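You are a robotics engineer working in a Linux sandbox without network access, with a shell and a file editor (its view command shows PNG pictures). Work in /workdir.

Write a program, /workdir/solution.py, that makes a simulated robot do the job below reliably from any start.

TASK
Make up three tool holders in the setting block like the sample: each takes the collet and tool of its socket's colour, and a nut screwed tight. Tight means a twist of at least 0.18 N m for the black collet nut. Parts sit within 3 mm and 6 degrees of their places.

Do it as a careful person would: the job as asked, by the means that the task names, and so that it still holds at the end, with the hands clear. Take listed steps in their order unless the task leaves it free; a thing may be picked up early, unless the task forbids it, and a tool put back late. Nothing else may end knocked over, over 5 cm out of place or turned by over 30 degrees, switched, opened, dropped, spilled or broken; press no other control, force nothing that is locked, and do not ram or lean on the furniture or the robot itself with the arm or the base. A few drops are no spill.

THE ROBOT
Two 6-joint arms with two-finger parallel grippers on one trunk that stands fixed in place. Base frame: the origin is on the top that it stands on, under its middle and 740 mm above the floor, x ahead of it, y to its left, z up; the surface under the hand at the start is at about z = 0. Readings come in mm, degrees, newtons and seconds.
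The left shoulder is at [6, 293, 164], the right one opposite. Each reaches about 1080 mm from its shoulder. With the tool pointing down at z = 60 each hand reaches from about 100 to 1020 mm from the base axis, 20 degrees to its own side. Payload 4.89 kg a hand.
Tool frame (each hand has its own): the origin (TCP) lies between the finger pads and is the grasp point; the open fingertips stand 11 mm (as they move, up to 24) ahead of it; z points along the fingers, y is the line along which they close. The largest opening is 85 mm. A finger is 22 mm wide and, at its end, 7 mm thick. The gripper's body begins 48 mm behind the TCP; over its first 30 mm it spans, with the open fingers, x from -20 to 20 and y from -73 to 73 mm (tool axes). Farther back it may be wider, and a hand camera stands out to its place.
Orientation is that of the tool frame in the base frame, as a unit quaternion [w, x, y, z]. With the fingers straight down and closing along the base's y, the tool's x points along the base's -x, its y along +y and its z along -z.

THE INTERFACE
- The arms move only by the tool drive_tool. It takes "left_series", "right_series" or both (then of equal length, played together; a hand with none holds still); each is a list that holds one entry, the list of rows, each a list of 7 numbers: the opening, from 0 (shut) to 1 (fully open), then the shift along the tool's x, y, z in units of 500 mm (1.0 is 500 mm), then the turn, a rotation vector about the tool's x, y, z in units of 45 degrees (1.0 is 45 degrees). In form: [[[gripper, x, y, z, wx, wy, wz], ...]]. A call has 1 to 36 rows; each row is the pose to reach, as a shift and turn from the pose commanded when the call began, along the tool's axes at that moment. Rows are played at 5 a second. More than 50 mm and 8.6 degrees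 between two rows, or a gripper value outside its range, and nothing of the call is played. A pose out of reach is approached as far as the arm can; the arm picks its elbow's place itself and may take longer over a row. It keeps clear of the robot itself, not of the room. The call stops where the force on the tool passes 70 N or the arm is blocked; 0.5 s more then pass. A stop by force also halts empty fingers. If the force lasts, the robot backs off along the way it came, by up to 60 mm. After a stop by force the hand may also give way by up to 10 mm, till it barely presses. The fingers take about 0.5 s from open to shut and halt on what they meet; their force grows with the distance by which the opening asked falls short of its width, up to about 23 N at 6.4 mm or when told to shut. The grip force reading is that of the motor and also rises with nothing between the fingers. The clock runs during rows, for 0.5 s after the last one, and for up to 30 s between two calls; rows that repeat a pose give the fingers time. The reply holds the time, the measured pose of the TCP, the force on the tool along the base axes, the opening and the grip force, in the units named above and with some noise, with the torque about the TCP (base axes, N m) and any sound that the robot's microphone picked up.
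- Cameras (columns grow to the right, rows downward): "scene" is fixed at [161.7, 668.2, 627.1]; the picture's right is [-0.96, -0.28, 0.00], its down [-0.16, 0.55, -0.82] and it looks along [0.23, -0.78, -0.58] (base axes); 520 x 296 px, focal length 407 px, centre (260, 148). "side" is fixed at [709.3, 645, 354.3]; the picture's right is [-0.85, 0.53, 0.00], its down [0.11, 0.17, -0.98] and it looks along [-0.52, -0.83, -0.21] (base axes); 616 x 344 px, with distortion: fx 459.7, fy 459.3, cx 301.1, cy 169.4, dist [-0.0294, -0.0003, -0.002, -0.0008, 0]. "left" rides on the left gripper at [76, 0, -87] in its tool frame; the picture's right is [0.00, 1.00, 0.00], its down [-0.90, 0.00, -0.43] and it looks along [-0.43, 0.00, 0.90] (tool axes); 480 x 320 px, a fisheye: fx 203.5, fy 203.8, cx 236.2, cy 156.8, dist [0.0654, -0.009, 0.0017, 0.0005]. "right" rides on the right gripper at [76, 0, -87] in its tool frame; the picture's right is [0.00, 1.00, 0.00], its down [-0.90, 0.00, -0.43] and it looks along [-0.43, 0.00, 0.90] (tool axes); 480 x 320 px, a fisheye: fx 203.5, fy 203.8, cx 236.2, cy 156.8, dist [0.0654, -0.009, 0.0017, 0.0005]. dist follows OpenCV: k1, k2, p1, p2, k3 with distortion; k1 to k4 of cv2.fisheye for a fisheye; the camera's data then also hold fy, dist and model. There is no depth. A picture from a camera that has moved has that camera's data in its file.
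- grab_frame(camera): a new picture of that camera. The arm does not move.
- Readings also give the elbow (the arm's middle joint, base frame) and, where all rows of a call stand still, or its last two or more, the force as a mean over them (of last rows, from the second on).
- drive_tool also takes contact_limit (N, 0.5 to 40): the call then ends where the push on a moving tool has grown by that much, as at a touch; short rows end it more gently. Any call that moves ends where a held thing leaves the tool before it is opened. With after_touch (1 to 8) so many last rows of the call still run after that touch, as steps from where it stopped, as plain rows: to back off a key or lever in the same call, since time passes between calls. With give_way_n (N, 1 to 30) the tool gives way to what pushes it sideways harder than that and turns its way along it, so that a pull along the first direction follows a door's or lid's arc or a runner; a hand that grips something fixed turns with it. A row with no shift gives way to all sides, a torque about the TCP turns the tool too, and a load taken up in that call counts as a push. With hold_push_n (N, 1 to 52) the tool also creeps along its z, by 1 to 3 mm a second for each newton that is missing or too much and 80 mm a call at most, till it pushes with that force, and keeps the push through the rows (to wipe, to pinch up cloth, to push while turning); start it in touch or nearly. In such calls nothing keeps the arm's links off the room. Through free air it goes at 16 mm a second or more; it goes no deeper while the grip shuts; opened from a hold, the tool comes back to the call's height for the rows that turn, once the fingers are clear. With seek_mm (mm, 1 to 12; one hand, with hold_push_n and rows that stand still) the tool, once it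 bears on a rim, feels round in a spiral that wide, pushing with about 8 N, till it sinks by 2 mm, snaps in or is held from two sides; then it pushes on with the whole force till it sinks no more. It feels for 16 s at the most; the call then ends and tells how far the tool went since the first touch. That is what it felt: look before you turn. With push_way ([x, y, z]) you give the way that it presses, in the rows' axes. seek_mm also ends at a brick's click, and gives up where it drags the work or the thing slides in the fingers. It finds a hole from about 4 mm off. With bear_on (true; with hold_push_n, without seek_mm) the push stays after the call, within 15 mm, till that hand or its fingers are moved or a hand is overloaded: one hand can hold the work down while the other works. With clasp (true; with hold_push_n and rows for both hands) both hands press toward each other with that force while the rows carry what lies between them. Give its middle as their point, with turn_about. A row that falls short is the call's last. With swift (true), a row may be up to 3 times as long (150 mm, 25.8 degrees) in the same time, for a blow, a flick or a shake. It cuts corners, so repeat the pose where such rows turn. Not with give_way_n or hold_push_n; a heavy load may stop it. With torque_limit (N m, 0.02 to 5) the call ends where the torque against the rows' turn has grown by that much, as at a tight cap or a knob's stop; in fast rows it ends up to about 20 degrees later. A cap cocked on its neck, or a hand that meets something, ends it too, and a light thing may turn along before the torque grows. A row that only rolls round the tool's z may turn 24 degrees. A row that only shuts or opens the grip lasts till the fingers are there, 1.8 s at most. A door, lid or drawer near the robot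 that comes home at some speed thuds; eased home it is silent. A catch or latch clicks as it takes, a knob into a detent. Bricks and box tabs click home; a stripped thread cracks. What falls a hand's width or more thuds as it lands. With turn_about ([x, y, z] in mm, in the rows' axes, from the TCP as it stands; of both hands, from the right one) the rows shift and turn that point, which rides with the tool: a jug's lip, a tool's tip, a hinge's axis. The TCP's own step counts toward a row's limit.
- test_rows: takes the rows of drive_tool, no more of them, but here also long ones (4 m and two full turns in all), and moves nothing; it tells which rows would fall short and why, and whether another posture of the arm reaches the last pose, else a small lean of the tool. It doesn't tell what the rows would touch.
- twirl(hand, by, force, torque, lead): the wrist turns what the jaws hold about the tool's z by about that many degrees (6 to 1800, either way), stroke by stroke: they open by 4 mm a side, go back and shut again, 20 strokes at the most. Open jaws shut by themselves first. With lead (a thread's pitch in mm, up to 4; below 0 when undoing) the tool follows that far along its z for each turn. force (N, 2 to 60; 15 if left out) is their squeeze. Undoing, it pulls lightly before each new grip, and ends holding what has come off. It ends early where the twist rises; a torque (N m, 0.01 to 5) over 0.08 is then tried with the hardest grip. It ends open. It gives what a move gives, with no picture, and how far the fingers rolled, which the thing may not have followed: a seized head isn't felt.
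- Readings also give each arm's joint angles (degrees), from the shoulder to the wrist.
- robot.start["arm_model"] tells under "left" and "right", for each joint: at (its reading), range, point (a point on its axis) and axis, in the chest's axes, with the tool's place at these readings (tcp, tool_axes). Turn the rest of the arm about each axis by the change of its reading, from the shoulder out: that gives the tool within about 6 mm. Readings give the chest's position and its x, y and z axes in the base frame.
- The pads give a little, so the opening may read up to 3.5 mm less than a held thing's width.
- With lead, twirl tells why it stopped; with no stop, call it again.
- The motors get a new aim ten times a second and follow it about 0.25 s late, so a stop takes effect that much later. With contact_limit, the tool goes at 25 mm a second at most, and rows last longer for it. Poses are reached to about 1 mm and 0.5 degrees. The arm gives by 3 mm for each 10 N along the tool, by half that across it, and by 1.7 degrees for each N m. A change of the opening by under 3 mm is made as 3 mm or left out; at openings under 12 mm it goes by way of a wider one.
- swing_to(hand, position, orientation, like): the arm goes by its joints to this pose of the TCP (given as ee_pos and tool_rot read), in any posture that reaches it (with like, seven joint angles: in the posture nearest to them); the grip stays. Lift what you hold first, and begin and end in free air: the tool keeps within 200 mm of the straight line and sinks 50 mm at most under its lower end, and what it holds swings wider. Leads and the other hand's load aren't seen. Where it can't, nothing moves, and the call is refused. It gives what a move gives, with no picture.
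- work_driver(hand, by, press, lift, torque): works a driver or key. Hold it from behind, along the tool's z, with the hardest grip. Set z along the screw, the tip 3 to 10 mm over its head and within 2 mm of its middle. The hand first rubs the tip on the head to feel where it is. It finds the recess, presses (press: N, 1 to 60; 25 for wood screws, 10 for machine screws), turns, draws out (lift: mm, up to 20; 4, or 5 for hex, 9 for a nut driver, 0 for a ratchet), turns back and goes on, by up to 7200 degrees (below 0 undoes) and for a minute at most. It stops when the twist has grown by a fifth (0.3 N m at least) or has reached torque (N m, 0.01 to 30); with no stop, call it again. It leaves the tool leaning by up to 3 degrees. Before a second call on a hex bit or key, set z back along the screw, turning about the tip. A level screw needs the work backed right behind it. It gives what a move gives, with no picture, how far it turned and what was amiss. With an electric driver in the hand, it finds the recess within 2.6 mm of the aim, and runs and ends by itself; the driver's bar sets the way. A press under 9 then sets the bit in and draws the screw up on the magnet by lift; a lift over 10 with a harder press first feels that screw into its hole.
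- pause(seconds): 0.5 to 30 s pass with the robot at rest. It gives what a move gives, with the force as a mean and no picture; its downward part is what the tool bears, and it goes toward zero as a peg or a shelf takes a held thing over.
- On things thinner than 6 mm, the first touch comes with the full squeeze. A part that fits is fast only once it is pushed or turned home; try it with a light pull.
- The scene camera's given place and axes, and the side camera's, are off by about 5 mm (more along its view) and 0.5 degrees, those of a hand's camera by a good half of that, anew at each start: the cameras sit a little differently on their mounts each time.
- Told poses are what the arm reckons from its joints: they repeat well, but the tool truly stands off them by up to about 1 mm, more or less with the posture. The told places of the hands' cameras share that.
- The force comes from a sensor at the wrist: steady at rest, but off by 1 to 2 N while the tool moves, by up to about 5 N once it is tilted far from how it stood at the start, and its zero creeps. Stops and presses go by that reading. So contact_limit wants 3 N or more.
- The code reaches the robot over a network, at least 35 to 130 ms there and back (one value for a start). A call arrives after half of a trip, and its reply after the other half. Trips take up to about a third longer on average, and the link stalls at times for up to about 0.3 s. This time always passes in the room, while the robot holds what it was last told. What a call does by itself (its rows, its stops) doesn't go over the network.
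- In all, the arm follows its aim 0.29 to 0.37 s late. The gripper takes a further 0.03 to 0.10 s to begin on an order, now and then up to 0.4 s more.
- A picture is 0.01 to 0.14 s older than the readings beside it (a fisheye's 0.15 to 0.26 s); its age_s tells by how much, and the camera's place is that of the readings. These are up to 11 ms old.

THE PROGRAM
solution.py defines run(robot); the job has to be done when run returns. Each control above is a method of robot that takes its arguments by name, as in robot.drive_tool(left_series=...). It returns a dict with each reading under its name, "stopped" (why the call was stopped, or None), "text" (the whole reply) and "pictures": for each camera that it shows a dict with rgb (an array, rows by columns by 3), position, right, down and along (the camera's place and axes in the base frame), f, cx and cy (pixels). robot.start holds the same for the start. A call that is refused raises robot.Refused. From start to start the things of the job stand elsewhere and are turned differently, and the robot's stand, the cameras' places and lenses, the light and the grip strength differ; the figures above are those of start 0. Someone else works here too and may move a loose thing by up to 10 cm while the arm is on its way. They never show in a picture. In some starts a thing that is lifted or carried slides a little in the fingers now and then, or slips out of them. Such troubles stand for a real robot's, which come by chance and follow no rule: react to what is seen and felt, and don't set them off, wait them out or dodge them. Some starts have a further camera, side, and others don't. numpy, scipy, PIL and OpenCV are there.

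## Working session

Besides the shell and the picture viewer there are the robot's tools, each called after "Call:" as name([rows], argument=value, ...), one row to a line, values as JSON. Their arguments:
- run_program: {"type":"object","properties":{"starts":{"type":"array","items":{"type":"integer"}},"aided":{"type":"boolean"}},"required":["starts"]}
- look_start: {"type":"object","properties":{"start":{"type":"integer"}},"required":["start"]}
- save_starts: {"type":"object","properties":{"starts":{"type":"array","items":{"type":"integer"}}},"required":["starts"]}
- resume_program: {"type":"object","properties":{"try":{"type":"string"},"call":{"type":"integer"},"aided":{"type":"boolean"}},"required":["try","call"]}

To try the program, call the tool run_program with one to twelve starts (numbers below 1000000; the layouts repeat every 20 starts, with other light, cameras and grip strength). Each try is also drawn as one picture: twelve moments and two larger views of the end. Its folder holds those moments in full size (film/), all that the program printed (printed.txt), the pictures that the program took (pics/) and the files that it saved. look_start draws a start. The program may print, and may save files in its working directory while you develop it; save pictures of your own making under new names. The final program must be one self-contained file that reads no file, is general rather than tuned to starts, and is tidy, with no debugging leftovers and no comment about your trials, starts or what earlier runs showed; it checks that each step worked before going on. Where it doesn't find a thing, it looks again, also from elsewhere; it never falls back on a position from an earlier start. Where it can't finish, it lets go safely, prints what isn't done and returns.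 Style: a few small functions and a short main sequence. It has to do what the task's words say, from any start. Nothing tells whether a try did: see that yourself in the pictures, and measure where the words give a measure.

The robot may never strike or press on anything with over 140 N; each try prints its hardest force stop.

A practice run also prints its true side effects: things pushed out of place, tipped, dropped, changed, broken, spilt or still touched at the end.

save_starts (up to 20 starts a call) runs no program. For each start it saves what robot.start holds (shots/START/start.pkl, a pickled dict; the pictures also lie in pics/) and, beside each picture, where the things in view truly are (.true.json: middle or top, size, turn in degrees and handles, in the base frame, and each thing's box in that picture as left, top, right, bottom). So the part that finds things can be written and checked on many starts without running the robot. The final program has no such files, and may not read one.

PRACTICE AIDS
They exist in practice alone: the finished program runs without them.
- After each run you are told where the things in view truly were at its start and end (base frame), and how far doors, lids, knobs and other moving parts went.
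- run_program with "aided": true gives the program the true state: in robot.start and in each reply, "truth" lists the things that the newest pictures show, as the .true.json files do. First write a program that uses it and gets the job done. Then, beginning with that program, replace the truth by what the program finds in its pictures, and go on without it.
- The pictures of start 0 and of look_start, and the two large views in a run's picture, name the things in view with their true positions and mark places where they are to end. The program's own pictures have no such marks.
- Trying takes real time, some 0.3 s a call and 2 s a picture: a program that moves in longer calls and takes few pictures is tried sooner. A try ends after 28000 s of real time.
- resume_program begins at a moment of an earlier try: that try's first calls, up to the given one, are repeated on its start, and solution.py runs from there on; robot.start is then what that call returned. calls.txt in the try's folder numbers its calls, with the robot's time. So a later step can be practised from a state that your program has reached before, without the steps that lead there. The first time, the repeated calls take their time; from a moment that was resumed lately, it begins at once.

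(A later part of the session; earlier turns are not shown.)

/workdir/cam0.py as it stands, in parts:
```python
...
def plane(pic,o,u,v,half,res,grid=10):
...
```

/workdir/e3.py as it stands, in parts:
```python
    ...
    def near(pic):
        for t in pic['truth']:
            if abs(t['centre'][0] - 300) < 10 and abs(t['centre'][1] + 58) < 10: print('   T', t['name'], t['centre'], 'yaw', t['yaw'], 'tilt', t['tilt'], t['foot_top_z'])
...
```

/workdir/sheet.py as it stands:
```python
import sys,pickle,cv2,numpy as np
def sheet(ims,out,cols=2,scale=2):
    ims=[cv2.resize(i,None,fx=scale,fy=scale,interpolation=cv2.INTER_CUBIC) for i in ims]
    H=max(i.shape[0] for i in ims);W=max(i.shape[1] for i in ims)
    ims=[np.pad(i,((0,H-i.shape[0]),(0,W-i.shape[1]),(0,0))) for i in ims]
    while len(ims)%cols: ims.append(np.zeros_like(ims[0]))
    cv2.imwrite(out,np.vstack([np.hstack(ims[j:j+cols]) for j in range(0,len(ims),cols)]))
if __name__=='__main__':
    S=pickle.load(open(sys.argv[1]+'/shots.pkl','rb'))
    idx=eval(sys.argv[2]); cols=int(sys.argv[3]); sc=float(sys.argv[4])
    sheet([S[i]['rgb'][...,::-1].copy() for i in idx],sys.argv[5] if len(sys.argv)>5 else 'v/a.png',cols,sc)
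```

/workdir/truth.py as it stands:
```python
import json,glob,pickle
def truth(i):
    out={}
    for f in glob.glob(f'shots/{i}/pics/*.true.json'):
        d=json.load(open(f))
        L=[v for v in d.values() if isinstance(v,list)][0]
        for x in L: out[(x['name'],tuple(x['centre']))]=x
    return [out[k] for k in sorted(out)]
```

```bash
cd /workdir; cut -c1-150 runs/007_start5/printed.txt | head -22
```

```text
away err [0.  0.6 0. ] [0.23 0.   0.  ] [-0.6, 0.3, 0.3] [31.1, 3.8, 0.0, 113.0, 116.8, 89.9, 31.1] dt 0.8
back [100, 0, 0] err [-0.6 -0.1 -0.2] [ 0.23 -0.46  0.  ] [1.5, 0.4, -0.2] [38.6, -5.3, 0.0, 121.9, 117.1, 90.1, 38.6] dt 1.1
  hold err [-0.1  0.  -0.1] [ 0.23 -0.23  0.  ] [1.5, 0.3, -0.1] [38.5, -5.2, 0.0, 121.8, 116.9, 90.0, 38.4] dt 1.0
  hold err [-0.1  0.  -0.1] [ 0.23 -0.23  0.  ] [1.5, 0.5, -0.1] [38.5, -5.2, 0.0, 121.8, 116.9, 90.0, 38.4] dt 1.3
away err [-0.3 -0.2 -0.4] [ 0.23 -0.34  0.  ] [0.2, -1.0, -0.4] [48.8, -12.4, 0.0, 127.8, 115.8, 90.2, 48.8] dt 1.3
back [-100, 0, 0] err [ 0.   0.2 -0.6] [0.23 0.   0.11] [-0.4, 0.0, -0.6] [38.4, -5.0, 0.0, 121.7, 116.8, 89.9, 38.4] dt 1.3
  hold err [-0.4  0.3 -0.4] [ 0.23 -0.23  0.11] [-0.4, -0.1, -0.3] [38.6, -5.1, 0.0, 121.8, 117.0, 90.0, 38.5] dt 0.7
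  hold err [-0.4  0.3 -0.4] [ 0.23 -0.23  0.11] [-0.3, -0.2, -0.6] [38.6, -5.1, 0.0, 121.8, 117.0, 90.0, 38.5] dt 1.0
away err [-1.   0.6  0. ] [ 0.   -0.23  0.11] [0.4, -0.4, -0.4] [47.8, 7.0, 0.0, 109.4, 116.5, 90.2, 47.8] dt 1.2
back [0, 100, 0] err [-1.1  0.7 -0.3] [ 0.34 -0.23  0.  ] [-0.1, -0.2, 0.4] [38.5, -5.3, 0.0, 122.0, 117.1, 89.8, 38.5] dt 0.8
  hold err [-1.   1.  -0.2] [ 0.23 -0.23  0.  ] [0.0, -0.2, 0.5] [38.7, -5.1, 0.0, 121.8, 116.9, 90.0, 38.6] dt 0.8
  hold err [-0.9  1.  -0.2] [ 0.23 -0.23  0.  ] [-0.2, -0.5, 0.3] [38.7, -5.1, 0.0, 121.8, 116.9, 90.0, 38.6] dt 1.1
away err [ 0.3  0.7 -0.1] [ 0.34 -0.23  0.11] [0.5, 0.0, 0.0] [25.2, -18.0, 0.0, 131.6, 114.0, 89.7, 25.2] dt 1.1
back [0, -100, 0] err [-1.2  0.7 -0.5] [-0.11 -0.23  0.11] [0.4, -0.4, -0.3] [38.8, -5.0, 0.0, 121.7, 116.7, 90.2, 38.7] dt 1.0
  hold err [-0.7  0.7 -0.5] [ 0.23 -0.23  0.11] [0.4, -0.8, -0.3] [38.6, -5.1, 0.0, 121.8, 116.9, 90.0, 38.5] dt 1.1
  hold err [-0.7  0.7 -0.5] [ 0.23 -0.23  0.11] [0.2, -0.8, -0.3] [38.6, -5.1, 0.0, 121.8, 116.9, 90.0, 38.5] dt 1.3
away err [-0.5  0.   0. ] [ 0.23 -0.23  0.  ] [-0.4, -0.2, -0.2] [38.5, -8.2, 0.0, 116.6, 108.6, 90.0, 38.5] dt 1.3
back [0, 0, 50] err [-0.3  0.4 -0.2] [ 0.11 -0.11  0.11] [0.0, -0.6, 0.1] [38.6, -5.1, 0.0, 121.7, 116.8, 90.0, 38.5] dt 1.0
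  hold err [-0.3  0.4 -0.3] [ 0.23 -0.23  0.11] [0.1, -0.7, 0.0] [38.5, -5.1, 0.0, 121.8, 116.9, 90.0, 38.5] dt 1.0
  hold err [-0.3  0.3 -0.3] [ 0.23 -0.23  0.11] [-0.1, -0.7, -0.2] [38.5, -5.1, 0.0, 121.8, 116.9, 90.0, 38.5] dt 1.0
away err [-0.3  0.7 -0.4] [ 0.11 -0.23  0.  ] [0.3, 0.9, -0.2] [38.6, -3.6, 0.0, 123.7, 120.3, 90.0, 38.5] dt 0.6
back [0, 0, -20] err [-0.3  0.2 -0.3] [ 0.23 -0.23  0.11] [0.0, -0.5, -0.6] [38.5, -5.2, 0.0, 121.9, 117.0, 90.0, 38.5] dt 1.1
```

```bash
cd /workdir; cat > lib0.py <<'E'
import numpy as np, cv2, pickle, time
from scipy.spatial.transform import Rotation as Rot

def down(yaw=0.0, tilt=0.0):
    return Rot.from_euler('z', yaw, degrees=True).as_matrix() @ np.diag([-1., 1, -1]) @ Rot.from_euler('y', tilt, degrees=True).as_matrix()

class Bot:
    def __init__(s, robot):
        s.robot = robot; s.last = robot.start
        s.grip = {h: 0. if robot.start[h + '_grip_force'] > 10 else min(1., robot.start[h + '_grip_width'] / 85) for h in ('left', 'right')}
        s.cmd = {h: s.pose(h) for h in ('left', 'right')}
        s.shots = []
    def pose(s, h):
        w, x, y, z = s.last[h + '_tool_rot']
        return np.array(s.last[h + '_ee_pos'], float), Rot.from_quat([x, y, z, w]).as_matrix()
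    def call(s, name, **k):
        t = time.time()
        r = getattr(s.robot, name)(**k)
        s.dt = time.time() - t
        if 'left_ee_pos' in r: s.last = r
        if name in ('twirl', 'swing_to'): s.cmd[k['hand']] = s.pose(k['hand'])
        return r
    def move(s, h, p=None, R=None, grip=None, step=45., hold=0, trust=0.3, **k):
        R = s.cmd[h][1] if R is None else R
        p = s.cmd[h][0] if p is None else np.array(p, float)
        if grip is not None: s.grip[h] = grip
        while True:
            p0, R0 = s.cmd[h]
            d = R0.T @ (p - p0); w = Rot.from_matrix(R0.T @ R).as_rotvec(degrees=True)
            n = int(max(1, np.ceil(np.linalg.norm(d) / step), np.ceil(np.linalg.norm(w) / 8)))
            ts = ([(i + 1) / n for i in range(n)] + [1] * hold)[:36]
            rows = [[float(s.grip[h]), *map(float, d * t / 500), *map(float, w * t / 45)] for t in ts]
            r = s.call('drive_tool', **{h + '_series': [rows]}, **k)
            s.cmd[h] = p0 + R0 @ d * ts[-1], R0 @ Rot.from_rotvec(w * ts[-1], degrees=True).as_matrix()
            if r['stopped'] or ts[-1] == 1: break
        q, Q = s.pose(h); cp, cR = s.cmd[h]
        if r['stopped'] or 'hold_push_n' in k or np.linalg.norm(q - cp) > 5:
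            s.cmd[h] = q, Q
            if not r['stopped'] and 'hold_push_n' not in k: print('SHORT', (q - cp).round(1)); note(r)
        elif hold >= 2:
            s.cmd[h] = cp + trust * (q - cp), Rot.from_rotvec(trust * Rot.from_matrix(Q @ cR.T).as_rotvec()).as_matrix() @ cR
        return r
    def show(s, h, tag=''):
        L = s.last
        p, R = s.pose(h)
        print(tag, 't', L['clock'], 'p', p, 'z', R[:2, 2].round(3), 'yaw %.1f' % np.degrees(np.arctan2(-R[0, 1], R[1, 1])), 'F', L[h + '_wrist_force'], 'M', L[h + '_moment'], 'w', L[h + '_grip_width'], 'gf', L[h + '_grip_force'], (L.get('stopped') or '')[:60])
    def snap(s, h, tag=''):
        r = s.call('grab_frame', camera=h)
        pic = dict(r['pictures'][h]); pic['tag'] = tag; pic['cam'] = h; pic['truth'] = r.get('truth')
        if h in ('left', 'right'): pic['pose'] = s.pose(h); pic['width'] = s.last[h + '_grip_width']
        s.shots.append(pic)
        return pic
    def save(s):
        pickle.dump(s.shots, open('shots.pkl', 'wb'))
    def goto(s, h, p, R=None, grip=None, tol=0.4, **k):
        r = s.move(h, p, R, grip, hold=2, **k)
        for i in range(3):
            if r['stopped'] or np.linalg.norm((s.pose(h)[0] - p)[:2]) < tol: break
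            r = s.move(h, p, R, hold=2, trust=0.5)
        return r
    def over(s, h, p, R, grip=None, z=170):
        p0, _ = s.cmd[h]
        if p0[2] < z - 5: s.move(h, [p0[0], p0[1], z])
        s.move(h, [p[0], p[1], max(z, p[2])], R, grip, hold=2)
        return s.goto(h, np.array(p, float), R)
    def fingers(s, h, w):
        s.grip[h] = w / 85
        return s.call('drive_tool', **{h + '_series': [[[w / 85, 0, 0, 0, 0, 0, 0]] * 3]})
    def tell(s, pic, near, r=25):
        for t in pic['truth']:
            if np.hypot(*(np.array(t['centre'][:2]) - near[:2])) < r: print('   T', t['name'], t['centre'], 'yaw', t['yaw'], 'tilt', t['tilt'], t['foot_top_z'])
def note(r):
    print('   >', ' | '.join(l for l in r['text'].split('\n') if not l.startswith(('left', 'right', 'chest', 'clock')))[:300])
E
cat > e5.py <<'E'
def run(robot):
    b = Bot(robot); h = 'right'
    sock = np.array([300., -58])
    b.over(h, [401, -422, 130], down(79), 0.4); b.snap(h, 'pre')
    b.goto(h, np.array([401, -422, 90.]), down(79)); b.show(h, 'at drill')
    b.fingers(h, 0); b.show(h, 'closed'); b.tell(b.snap(h, 'held'), [401, -422])
    b.over(h, [*sock, 186], down(0), z=200); b.show(h, 'above'); b.tell(b.snap(h, 'above'), sock)
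    for off in (2.0, 1.5, 1.0, 0.5, 0):
        b.goto(h, [sock[0], sock[1] + off, 184], down(0)); b.show(h, 'off %s' % off)
        b.move(h, [sock[0], sock[1] + off, 168], down(0), step=1.0, contact_limit=3); b.show(h, '   touch'); b.tell(b.snap(h, 'touch'), sock)
        if b.pose(h)[0][2] < 170: break
    b.move(h, [*sock, 130], down(0), step=2, contact_limit=5); b.show(h, 'bottom'); b.tell(b.snap(h, 'touch'), sock)
    b.fingers(h, 35); b.goto(h, np.array([*sock, 190]), down(0)); b.tell(b.snap(h, 'left'), sock)
    b.over(h, [451, -107, 27], down(0), 0.7, z=190)
    b.fingers(h, 0); b.show(h, 'closed'); b.snap(h, 'held')
    b.over(h, [*sock, 190], down(0), z=190); b.show(h, 'above'); b.tell(b.snap(h, 'above'), sock)
    b.move(h, [*sock, 140], down(0), step=4, contact_limit=4); b.show(h, 'mid'); b.tell(b.snap(h, 'mid'), sock)
    b.move(h, [*sock, 95], down(0), step=3, contact_limit=5); b.show(h, 'touch'); b.tell(b.snap(h, 'touch'), sock)
    b.snap('side')
    b.save()
E
cat lib0.py e5.py > solution.py
```

```text
(no output)
```

Call:
resume_program(try="runs/005_start5", call=56, aided=true)

```text
start 5: the program ran to its end; ended at 132 s after 51 calls; force stops 0; side effects: ts nut2 is still touched; picture: runs/008_start5/film.png
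truly, at the start (base frame, mm): tool holder middle [496.0, 16.0, 37.0], turned -14.0 degrees; red collet middle [384.0, -80.0, 17.0], turned -35.0 degrees; red-banded drill middle [401.0, -422.0, 48.0], turned -101.0 degrees; tool holder middle [219.0, 214.0, 37.0], turned 155.0 degrees; blue collet middle [343.0, -206.0, 17.0], turned -147.0 degrees; blue-banded reamer middle [391.0, -471.0, 45.0], turned -101.0 degrees; tool holder middle [241.0, -142.0, 37.0], turned 19.0 degrees; yellow collet middle [549.0, -347.0, 17.0], turned -163.0 degrees; yellow-banded tap middle [410.0, -373.0, 42.0], turned -101.0 degrees; black collet nut middle [553.0, 103.0, 12.0], turned -6.0 degrees; black collet nut middle [132.0, -265.0, 12.0], turned 69.0 degrees; black collet nut middle [451.0, -107.0, 12.0], turned -159.0 degrees; lid middle [660.0, 370.0, 153.0], turned -90.0 degrees; finished sample chuck middle [570.0, -130.0, 82.0], turned -90.0 degrees; penetrating oil can middle [660.0, 370.0, 81.0], turned -90.0 degrees; holder rack middle [330.0, 140.0, 20.0], turned -90.0 degrees
truly, at the end (base frame, mm): tool holder middle [300.0, -58.0, 45.0], turned -90.0 degrees; red collet middle [299.0, -58.0, 77.0], turned -33.0 degrees; red-banded drill middle [299.0, -58.0, 104.0], turned -180.0 degrees; tool holder middle [219.0, 214.0, 37.0], turned 155.0 degrees; blue collet middle [343.0, -206.0, 17.0], turned -147.0 degrees; blue-banded reamer middle [391.0, -471.0, 45.0], turned -101.0 degrees; tool holder middle [241.0, -142.0, 37.0], turned 19.0 degrees; yellow collet middle [549.0, -347.0, 17.0], turned -163.0 degrees; yellow-banded tap middle [410.0, -373.0, 42.0], turned -101.0 degrees; black collet nut middle [553.0, 103.0, 12.0], turned -6.0 degrees; black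 collet nut middle [132.0, -265.0, 12.0], turned 69.0 degrees; black collet nut middle [300.0, -58.0, 90.0], turned -159.0 degrees; holder rack middle [330.0, 140.0, 20.0], turned -90.0 degrees; finished sample chuck middle [570.0, -130.0, 82.0], turned -90.0 degrees; lid middle [660.0, 370.0, 153.0], turned -90.0 degrees; tool stand middle [376.0, -418.0, 11.0], turned -101.0 degrees
 [297.0, -56.0, 137.0] yaw 180.0 tilt 1 [93.0, 181.0]
off 1.0 t 98.0 p [300.  -57.4 184.1] z [ 0.004 -0.002] yaw 0.1 F [0.0, 0.3, -0.5] M [-0.04, 0.0, 0.0] w 12.0 gf 27.2 
   touch t 102.0 p [300.6 -57.3 168.4] z [ 0.    -0.004] yaw 0.1 F [1.8, 0.0, 0.1] M [0.01, -0.07, 0.01] w 12.0 gf 26.9 
   T tool holder [300.0, -58.0, 45.0] yaw -90.0 tilt 0 [8.0, 82.0]
   T red collet [299.0, -58.0, 77.0] yaw -35.0 tilt 2 [60.0, 94.0]
   T red-banded drill [299.0, -58.0, 127.0] yaw -180.0 tilt 0 [83.0, 171.0]
bottom t 105.4 p [300.3 -57.4 145.8] z [-0.004 -0.004] yaw 0.1 F [0.5, -0.3, 1.4] M [0.04, 0.04, 0.01] w 12.0 gf 27.1 stopped in row 14 (right hand): the force on the tool change
   T tool holder [300.0, -58.0, 45.0] yaw -90.0 tilt 0 [8.0, 82.0]
   T red collet [299.0, -58.0, 77.0] yaw -33.0 tilt 0 [60.0, 93.0]
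   T red-banded drill [298.0, -58.0, 104.0] yaw -180.0 tilt 0 [60.0, 148.0]
   T tool holder [300.0, -58.0, 45.0] yaw -90.0 tilt 0 [8.0, 82.0]
   T red collet [299.0, -58.0, 77.0] yaw -33.0 tilt 0 [60.0, 93.0]
   T red-banded drill [298.0, -58.0, 104.0] yaw -180.0 tilt 0 [60.0, 148.0]
closed t 118.6 p [ 451.  -106.8   27.2] z [-0.    -0.002] yaw -0.3 F [0.3, 0.0, 0.5] M [-0.01, 0.0, 0.02] w 37.3 gf 26.9 
above t 125.7 p [299.8 -57.8 189.4] z [ 0.    -0.002] yaw 0.1 F [1.1, -0.3, -0.5] M [0.05, 0.16, 0.01] w 37.3 gf 26.5 
   T tool holder [300.0, -58.0, 45.0] yaw -90.0 tilt 0 [8.0, 82.0]
   T red collet [299.0, -58.0, 77.0] yaw -33.0 tilt 0 [60.0, 93.0]
   T red-banded drill [298.0, -58.0, 104.0] yaw -180.0 tilt 0 [60.0, 148.0]
   T black collet nut [299.0, -58.0, 174.0] yaw -158.0 tilt 0 [162.0, 185.0]
mid t 129.0 p [300.  -58.2 139.7] z [-0.002  0.006] yaw 0.1 F [-0.1, 0.3, -0.4] M [-0.03, -0.01, 0.02] w 37.3 gf 26.9 
   T tool holder [300.0, -58.0, 45.0] yaw -90.0 tilt 0 [8.0, 82.0]
   T red collet [299.0, -58.0, 77.0] yaw -33.0 tilt 0 [60.0, 93.0]
   T red-banded drill [299.0, -58.0, 104.0] yaw -180.0 tilt 0 [60.0, 148.0]
   T black collet nut [300.0, -58.0, 124.0] yaw -158.0 tilt 1 [112.0, 136.0]
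touch t 132.3 p [299.9 -57.7 105.4] z [-0.     0.006] yaw 0.1 F [0.3, -0.8, 0.2] M [0.11, -0.02, 0.02] w 37.3 gf 27.0 stopped in row 13 (right hand): the force on the tool change
   T tool holder [300.0, -58.0, 45.0] yaw -90.0 tilt 0 [8.0, 82.0]
   T red collet [299.0, -58.0, 77.0] yaw -33.0 tilt 0 [60.0, 93.0]
   T red-banded drill [299.0, -58.0, 104.0] yaw -180.0 tilt 0 [60.0, 148.0]
   T black collet nut [300.0, -58.0, 90.0] yaw -159.0 tilt 0 [78.0, 101.0]
```

```bash
cd /workdir; cut -c1-170 runs/008_start5/printed.txt | head -22;  python3 sheet.py runs/008_start5 '[0,1,2,3,6,7,9,10,11]' 3 1.4 v/a.png; python3 sheet.py runs/008_start5 '[12]' 1 3 v/b.png
```

```text
at drill t 81.3 p [ 400.6 -421.7   89.7] z [-0.003  0.   ] yaw 79.1 F [0.4, -0.6, 0.6] M [0.11, 0.05, 0.01] w 33.6 gf 0.1 
closed t 82.8 p [ 400.5 -421.7   89.7] z [0.006 0.002] yaw 79.1 F [0.6, -0.3, 0.2] M [0.08, 0.05, 0.0] w 12.0 gf 26.8 
   T red-banded drill [400.0, -422.0, 48.0] yaw -101.0 tilt 0 [4.0, 92.0]
above t 88.4 p [299.9 -58.2 186. ] z [ 0.004 -0.002] yaw 0.1 F [-0.2, -0.3, -0.4] M [0.05, -0.02, 0.01] w 12.0 gf 27.2 
   T tool holder [300.0, -58.0, 45.0] yaw -90.0 tilt 0 [8.0, 82.0]
   T red collet [300.0, -58.0, 77.0] yaw -37.0 tilt 0 [60.0, 93.0]
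   T red-banded drill [298.0, -58.0, 144.0] yaw -180.0 tilt 0 [100.0, 188.0]
off 2.0 t 89.7 p [299.7 -56.2 183.8] z [ 0.004 -0.002] yaw 0.1 F [0.3, -0.3, -1.1] M [0.05, 0.03, 0.0] w 12.0 gf 26.9 
   touch t 91.9 p [300.  -55.9 178.8] z [ 0.004 -0.002] yaw 0.1 F [0.0, -0.4, 0.4] M [0.04, 0.0, 0.0] w 12.0 gf 27.1 stopped in row 8 (right hand): the force on the tool 
   T tool holder [300.0, -58.0, 45.0] yaw -90.0 tilt 0 [8.0, 82.0]
   T red collet [299.0, -58.0, 77.0] yaw -37.0 tilt 0 [60.0, 93.0]
   T red-banded drill [298.0, -56.0, 137.0] yaw -180.0 tilt 0 [93.0, 181.0]
off 1.5 t 93.2 p [299.7 -56.4 183.4] z [-0.006  0.006] yaw -0.5 F [-0.3, 0.1, -1.4] M [-0.01, -0.06, 0.0] w 12.0 gf 27.4 
   touch t 95.4 p [299.9 -56.1 178.6] z [-0.006  0.006] yaw -0.5 F [-0.1, -0.2, 0.4] M [0.02, 0.0, 0.01] w 12.0 gf 26.6 stopped in row 8 (right hand): the force on the to
   T tool holder [300.0, -58.0, 45.0] yaw -90.0 tilt 0 [8.0, 82.0]
   T red collet [300.0, -58.0, 77.0] yaw -37.0 tilt 0 [60.0, 93.0]
   T red-banded drill [297.0, -56.0, 137.0] yaw 180.0 tilt 1 [93.0, 181.0]
off 1.0 t 98.0 p [300.  -57.4 184.1] z [ 0.004 -0.002] yaw 0.1 F [0.0, 0.3, -0.5] M [-0.04, 0.0, 0.0] w 12.0 gf 27.2 
   touch t 102.0 p [300.6 -57.3 168.4] z [ 0.    -0.004] yaw 0.1 F [1.8, 0.0, 0.1] M [0.01, -0.07, 0.01] w 12.0 gf 26.9 
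   T tool holder [300.0, -58.0, 45.0] yaw -90.0 tilt 0 [8.0, 82.0]
   T red collet [299.0, -58.0, 77.0] yaw -35.0 tilt 2 [60.0, 94.0]
   T red-banded drill [299.0, -58.0, 127.0] yaw -180.0 tilt 0 [83.0, 171.0]
```

View /workdir/v/a.png

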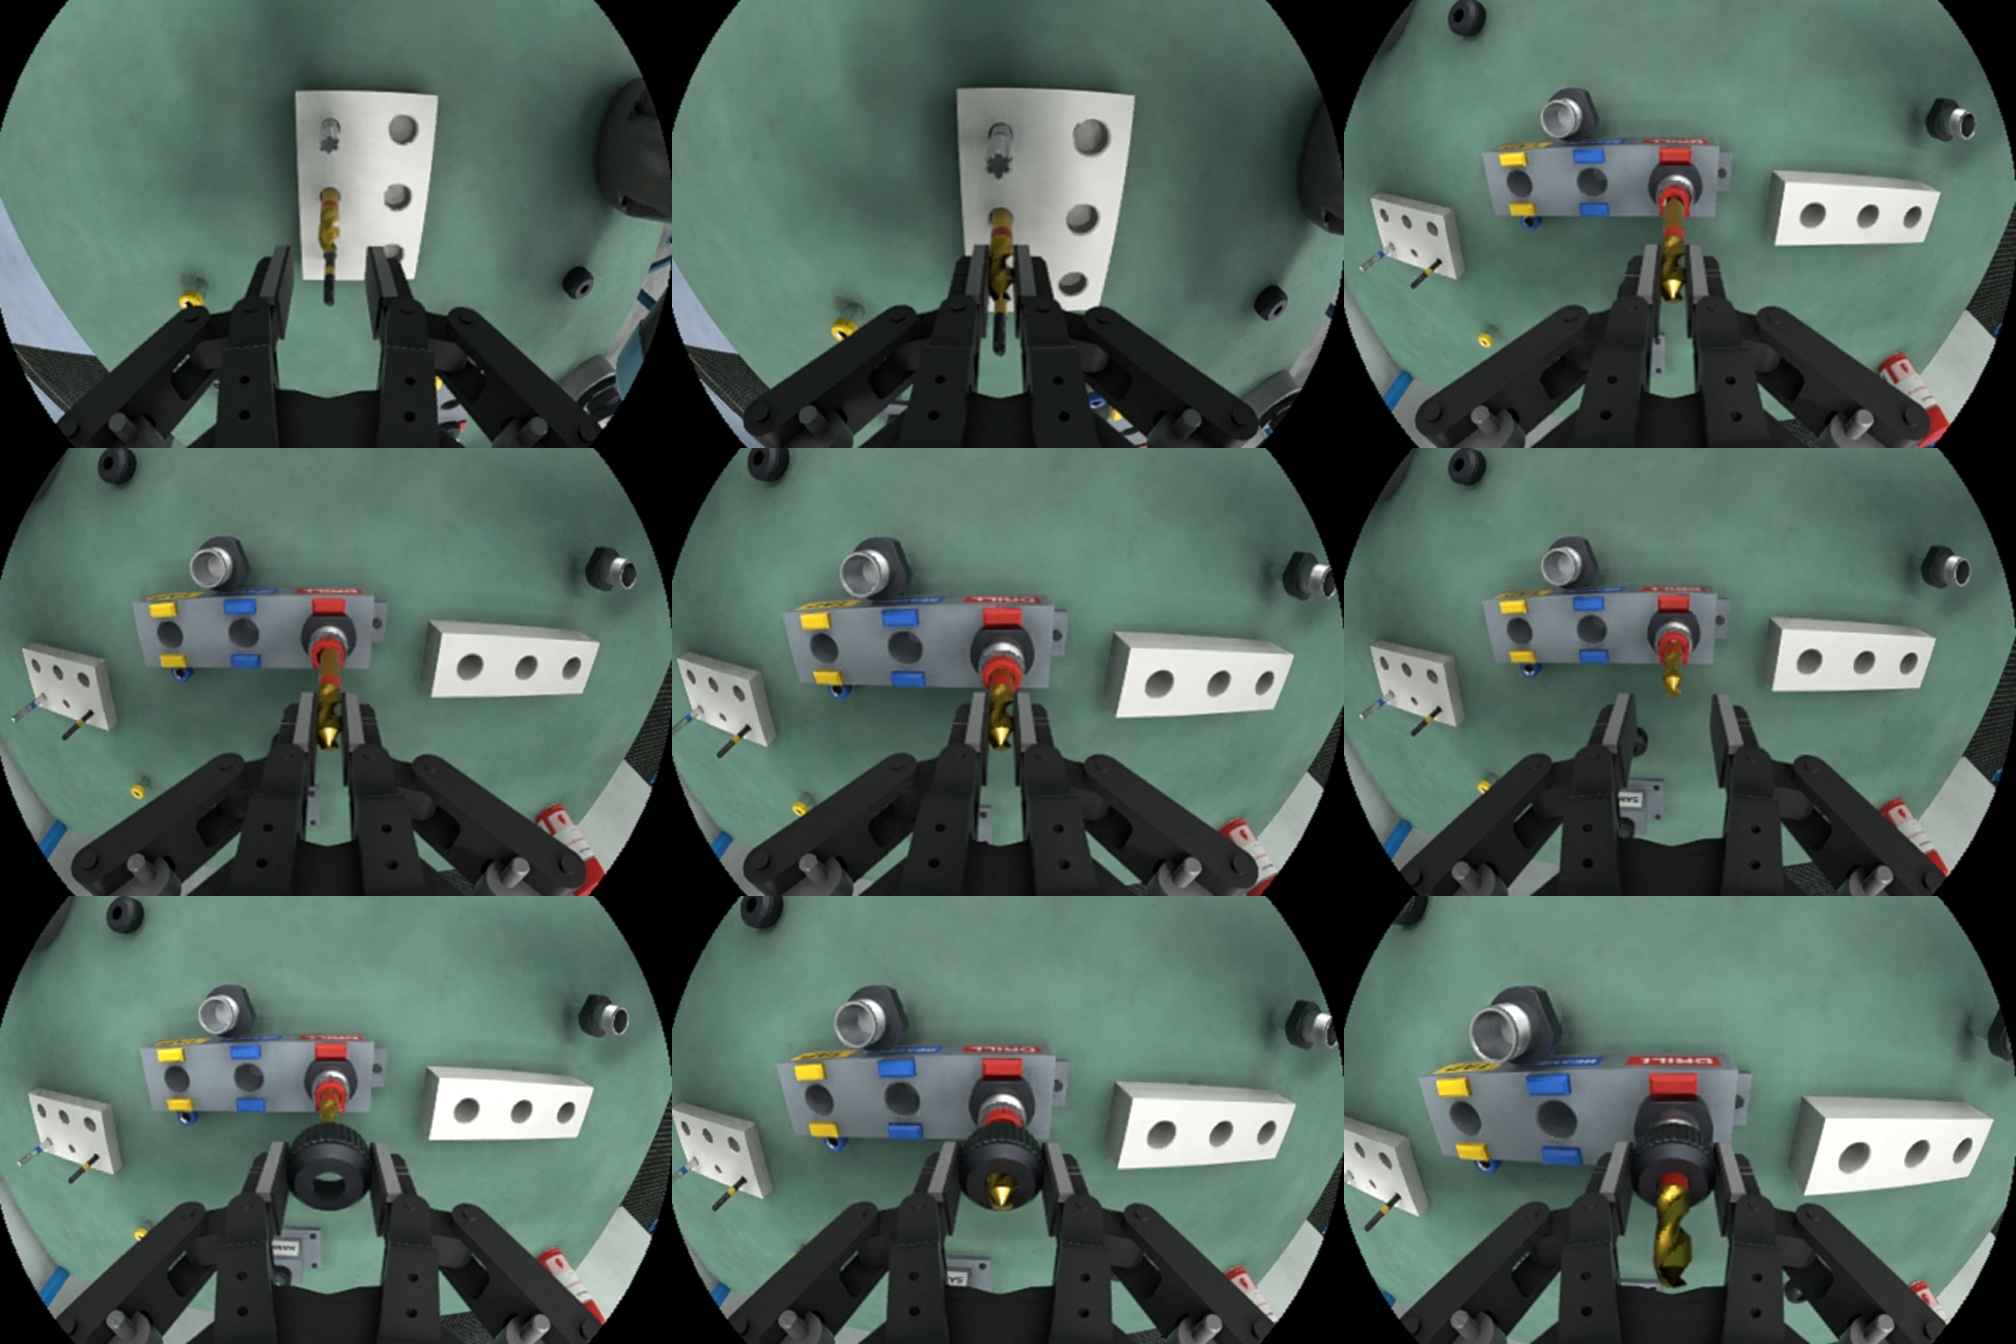

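View /workdir/v/b.png

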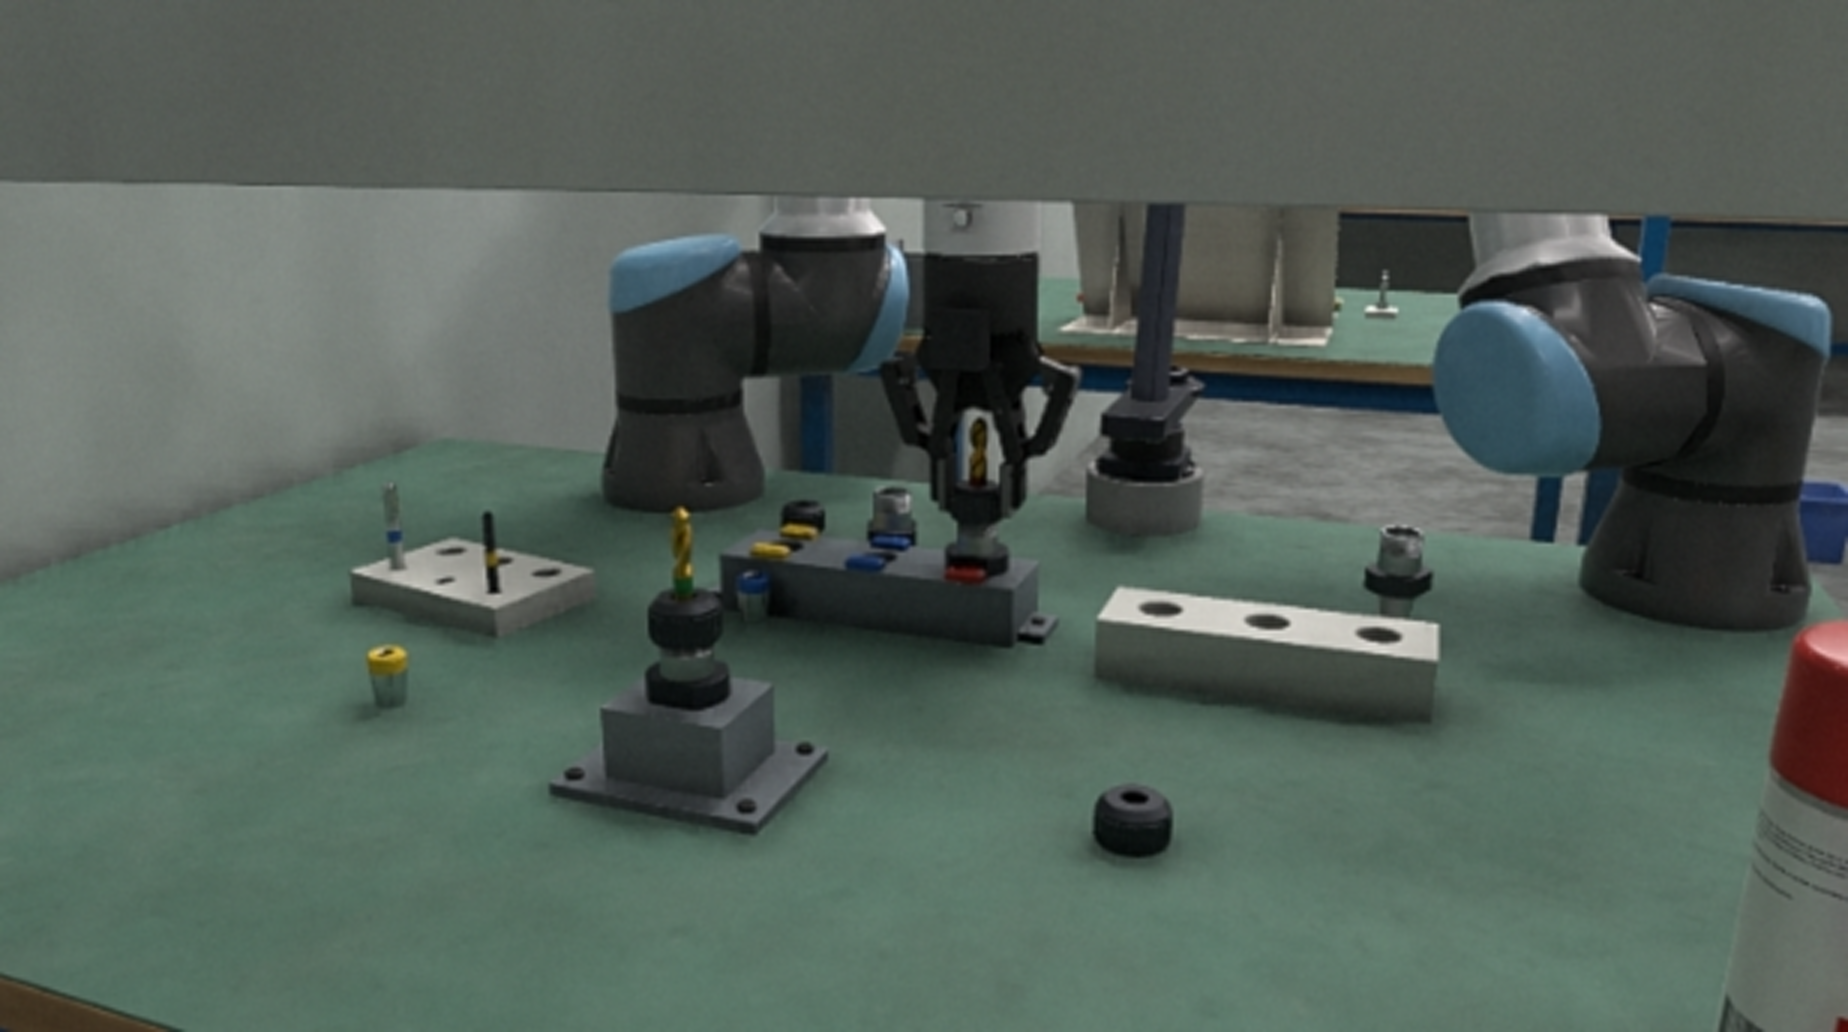

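```bash
cd /workdir; python3 - <<'E'
import pickle
from cam0 import *
from sheet import sheet
from truth import truth
ims=[]
for i in (11,20,28,36):
    s=pickle.load(open(f'shots/{i}/start.pkl','rb')); p=s['pictures']['scene']
    sm=[t for t in truth(i) if 'sample' in t['name']][0]['centre']
    print(i,sm,p['position'])
    ims.append(p['rgb'][...,::-1].copy())
    im=plane(p,[sm[0]-200,sm[1],0],[0,1,0],[1,0,0],(1300,740),2.5,100)
    ims.append(im)
ims=[cv2.resize(i,(1040,592)) for i in ims]
sheet(ims,'v/a.png',2,0.9)
E
cat > e6.py <<'E'
def run(robot):
    b = Bot(robot)
    def test(h, way):
        p0, R0 = b.cmd[h]
        rows = [[1., *map(float, R0.T @ (np.array(p) - p0) / 500), *map(float, Rot.from_matrix(R0.T @ R).as_rotvec(degrees=True) / 45)] for p, R in way]
        r = b.call('test_rows', **{h + '_series': [rows]})
        print(h, [p for p, R in way], '%.2f' % b.dt, {k: v for k, v in r.items() if k not in ('truth', 'pictures')})
    test('right', [([300, -300, 250], down(0))])
    test('right', [([225, -529, 250], down(0)), ([225, -529, 46], down(0))])
    test('right', [([225, -529, 250], down(90)), ([225, -529, 46], down(90))])
    test('right', [([225, -529, 250], down(-90)), ([225, -529, 46], down(-90))])
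    test('right', [([150, -300, 250], down(90)), ([150, -300, 46], down(90))])
    test('right', [([150, 0, 250], down(90)), ([40, 0, 250], down(90))])
    test('right', [([500, 0, 250], down(90)), ([500, 0, 250], down(170)), ([500, 0, 250], down(250))])
    test('right', [([500, 0, 250], down(0)), ([500, 600, 250], down(0))])
    test('left', [([250, -100, 250], down(0)), ([21, -313, 250], down(0)), ([21, -313, 46], down(0))])
E
cat lib0.py e6.py > solution.py
```

```text
11 [570.0, -180.0, 82.0] [1029.2 1026.1 1144.8]
20 [570.0, -180.0, 82.0] [-776.5 -607.2  995.4]
28 [570.0, -180.0, 82.0] [ 970.3  941.8 1241.3]
36 [470.0, -80.0, 82.0] [-333.4 -382.3  928. ]
```

View /workdir/v/a.png

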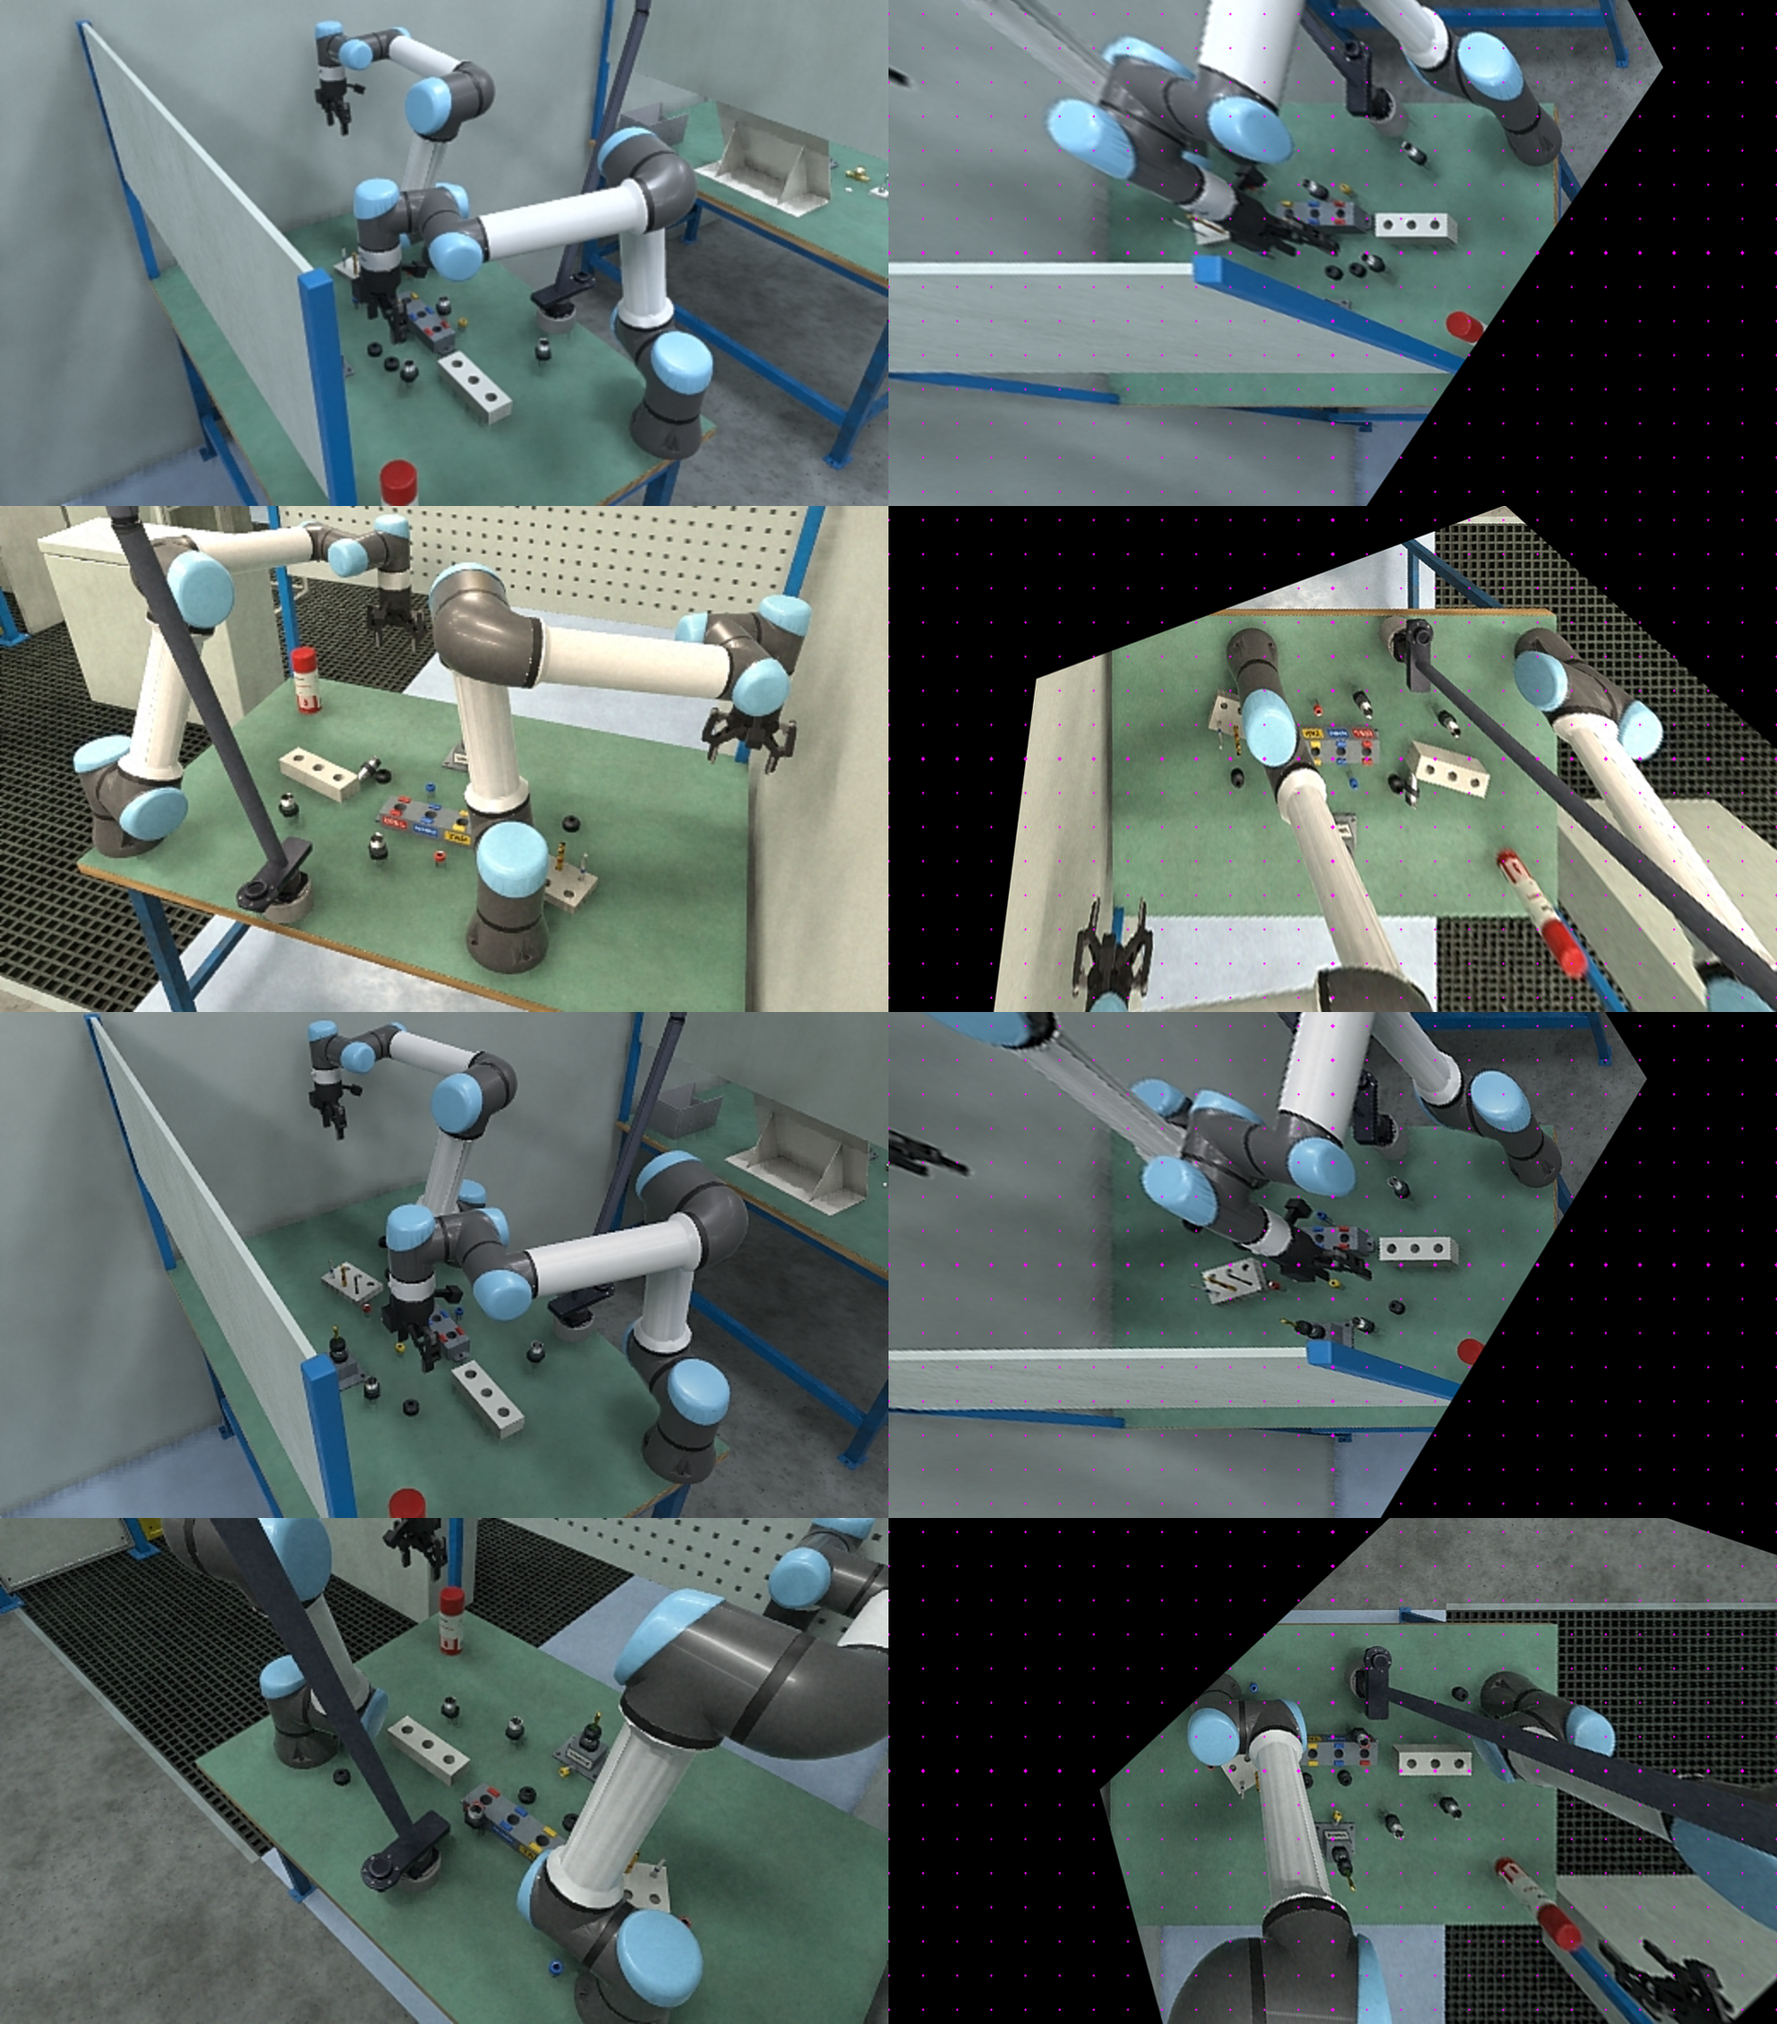

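Call:
run_program(starts=[16])

```text
start 16: the program ran to its end; ended at 1 s after 9 calls; force stops 0; side effects: none; picture: runs/009_start16/film.png
truly, at the start (base frame, mm): tool holder middle [345.0, 226.0, 37.0], turned -89.0 degrees; red collet middle [241.0, -434.0, 17.0], turned -174.0 degrees; red-banded drill middle [268.0, -305.0, 48.0], turned -57.0 degrees; tool holder middle [149.0, -22.0, 37.0], turned -88.0 degrees; blue collet middle [21.0, -313.0, 17.0], turned -65.0 degrees; blue-banded reamer middle [295.0, -347.0, 45.0], turned -57.0 degrees; tool holder middle [396.0, 71.0, 37.0], turned -170.0 degrees; yellow collet middle [407.0, -76.0, 10.0], turned -130.0 degrees; yellow-banded tap middle [241.0, -263.0, 42.0], turned -57.0 degrees; black collet nut middle [297.0, -162.0, 12.0], turned 87.0 degrees; black collet nut middle [289.0, -52.0, 12.0], turned -97.0 degrees; lid middle [560.0, 420.0, 153.0], turned -90.0 degrees; penetrating oil can middle [560.0, 420.0, 81.0], turned -90.0 degrees; finished sample chuck middle [470.0, -80.0, 82.0], turned -90.0 degrees
truly, at the end (base frame, mm): tool holder middle [345.0, 226.0, 37.0], turned -89.0 degrees; red collet middle [241.0, -434.0, 17.0], turned -174.0 degrees; red-banded drill middle [268.0, -305.0, 48.0], turned -57.0 degrees; tool holder middle [149.0, -22.0, 37.0], turned -88.0 degrees; blue collet middle [21.0, -313.0, 17.0], turned -65.0 degrees; blue-banded reamer middle [295.0, -347.0, 45.0], turned -57.0 degrees; tool holder middle [396.0, 71.0, 37.0], turned -170.0 degrees; yellow collet middle [407.0, -76.0, 10.0], turned -130.0 degrees; yellow-banded tap middle [241.0, -263.0, 42.0], turned -57.0 degrees; black collet nut middle [297.0,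 -162.0, 12.0], turned 87.0 degrees; black collet nut middle [289.0, -52.0, 12.0], turned -97.0 degrees; lid middle [560.0, 420.0, 153.0], turned -90.0 degrees; penetrating oil can middle [560.0, 420.0, 81.0], turned -90.0 degrees; finished sample chuck middle [470.0, -80.0, 82.0], turned -90.0 degrees
egrees; no clear posture reaches the last pose from here; it does with the tool turned by [0.0, 15.0, 0.0] degrees about the base axes)", 'right hand would fall short': "row 2 (row 2: the arm would meet the robot's body; short by 97.0 mm and 0.0 degrees; no clear posture reaches the last pose from here; it does with the tool turned by [0.0, 15.0, 0.0] degrees about the base axes)"}
right [[150, -300, 250], [150, -300, 46]] 0.42 {'stopped': None, 'text': "right hand would fall short: row 1, 2 (row 1: the arm would meet the robot's body; short by 13.0 mm and 2.0 degrees; no clear posture reaches the last pose from here; it does with the tool turned by [-30.0, 0.0, 0.0] degrees about the base axes)", 'right hand would fall short': "row 1, 2 (row 1: the arm would meet the robot's body; short by 13.0 mm and 2.0 degrees; no clear posture reaches the last pose from here; it does with the tool turned by [-30.0, 0.0, 0.0] degrees about the base axes)"}
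right [[150, 0, 250], [40, 0, 250]] 0.31 {'stopped': None, 'text': "right hand would fall short: row 2 (row 2: the arm would meet the robot's body; short by 9.0 mm and 0.0 degrees; no clear posture reaches the last pose from here; it does with the tool turned by [-11.0, 11.0, 0.0] degrees about the base axes)", 'right hand would fall short': "row 2 (row 2: the arm would meet the robot's body; short by 9.0 mm and 0.0 degrees; no clear posture reaches the last pose from here; it does with the tool turned by [-11.0, 11.0, 0.0] degrees about the base axes)"}
right [[500, 0, 250], [500, 0, 250], [500, 0, 250]] 0.34 {'stopped': None, 'text': 'every row is in reach', 'every row is in reach': ''}
right [[500, 0, 250], [500, 600, 250]] 0.36 {'stopped': None, 'text': 'right hand would fall short: row 2 (row 2: joint 3 at its end (1 is at the shoulder); short by 282.0 mm and 0.0 degrees; no clear posture reaches the last pose from here)', 'right hand would fall short': 'row 2 (row 2: joint 3 at its end (1 is at the shoulder); short by 282.0 mm and 0.0 degrees; no clear posture reaches the last pose from here)'}
left [[250, -100, 250], [21, -313, 250], [21, -313, 46]] 0.86 {'stopped': None, 'text': 'left hand would fall short: row 2, 3 (row 2: the arm would meet the other arm; short by 248.0 mm and 0.0 degrees; no clear posture reaches the last pose from here)', 'left hand would fall short': 'row 2, 3 (row 2: the arm would meet the other arm; short by 248.0 mm and 0.0 degrees; no clear posture reaches the last pose from here)'}
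```

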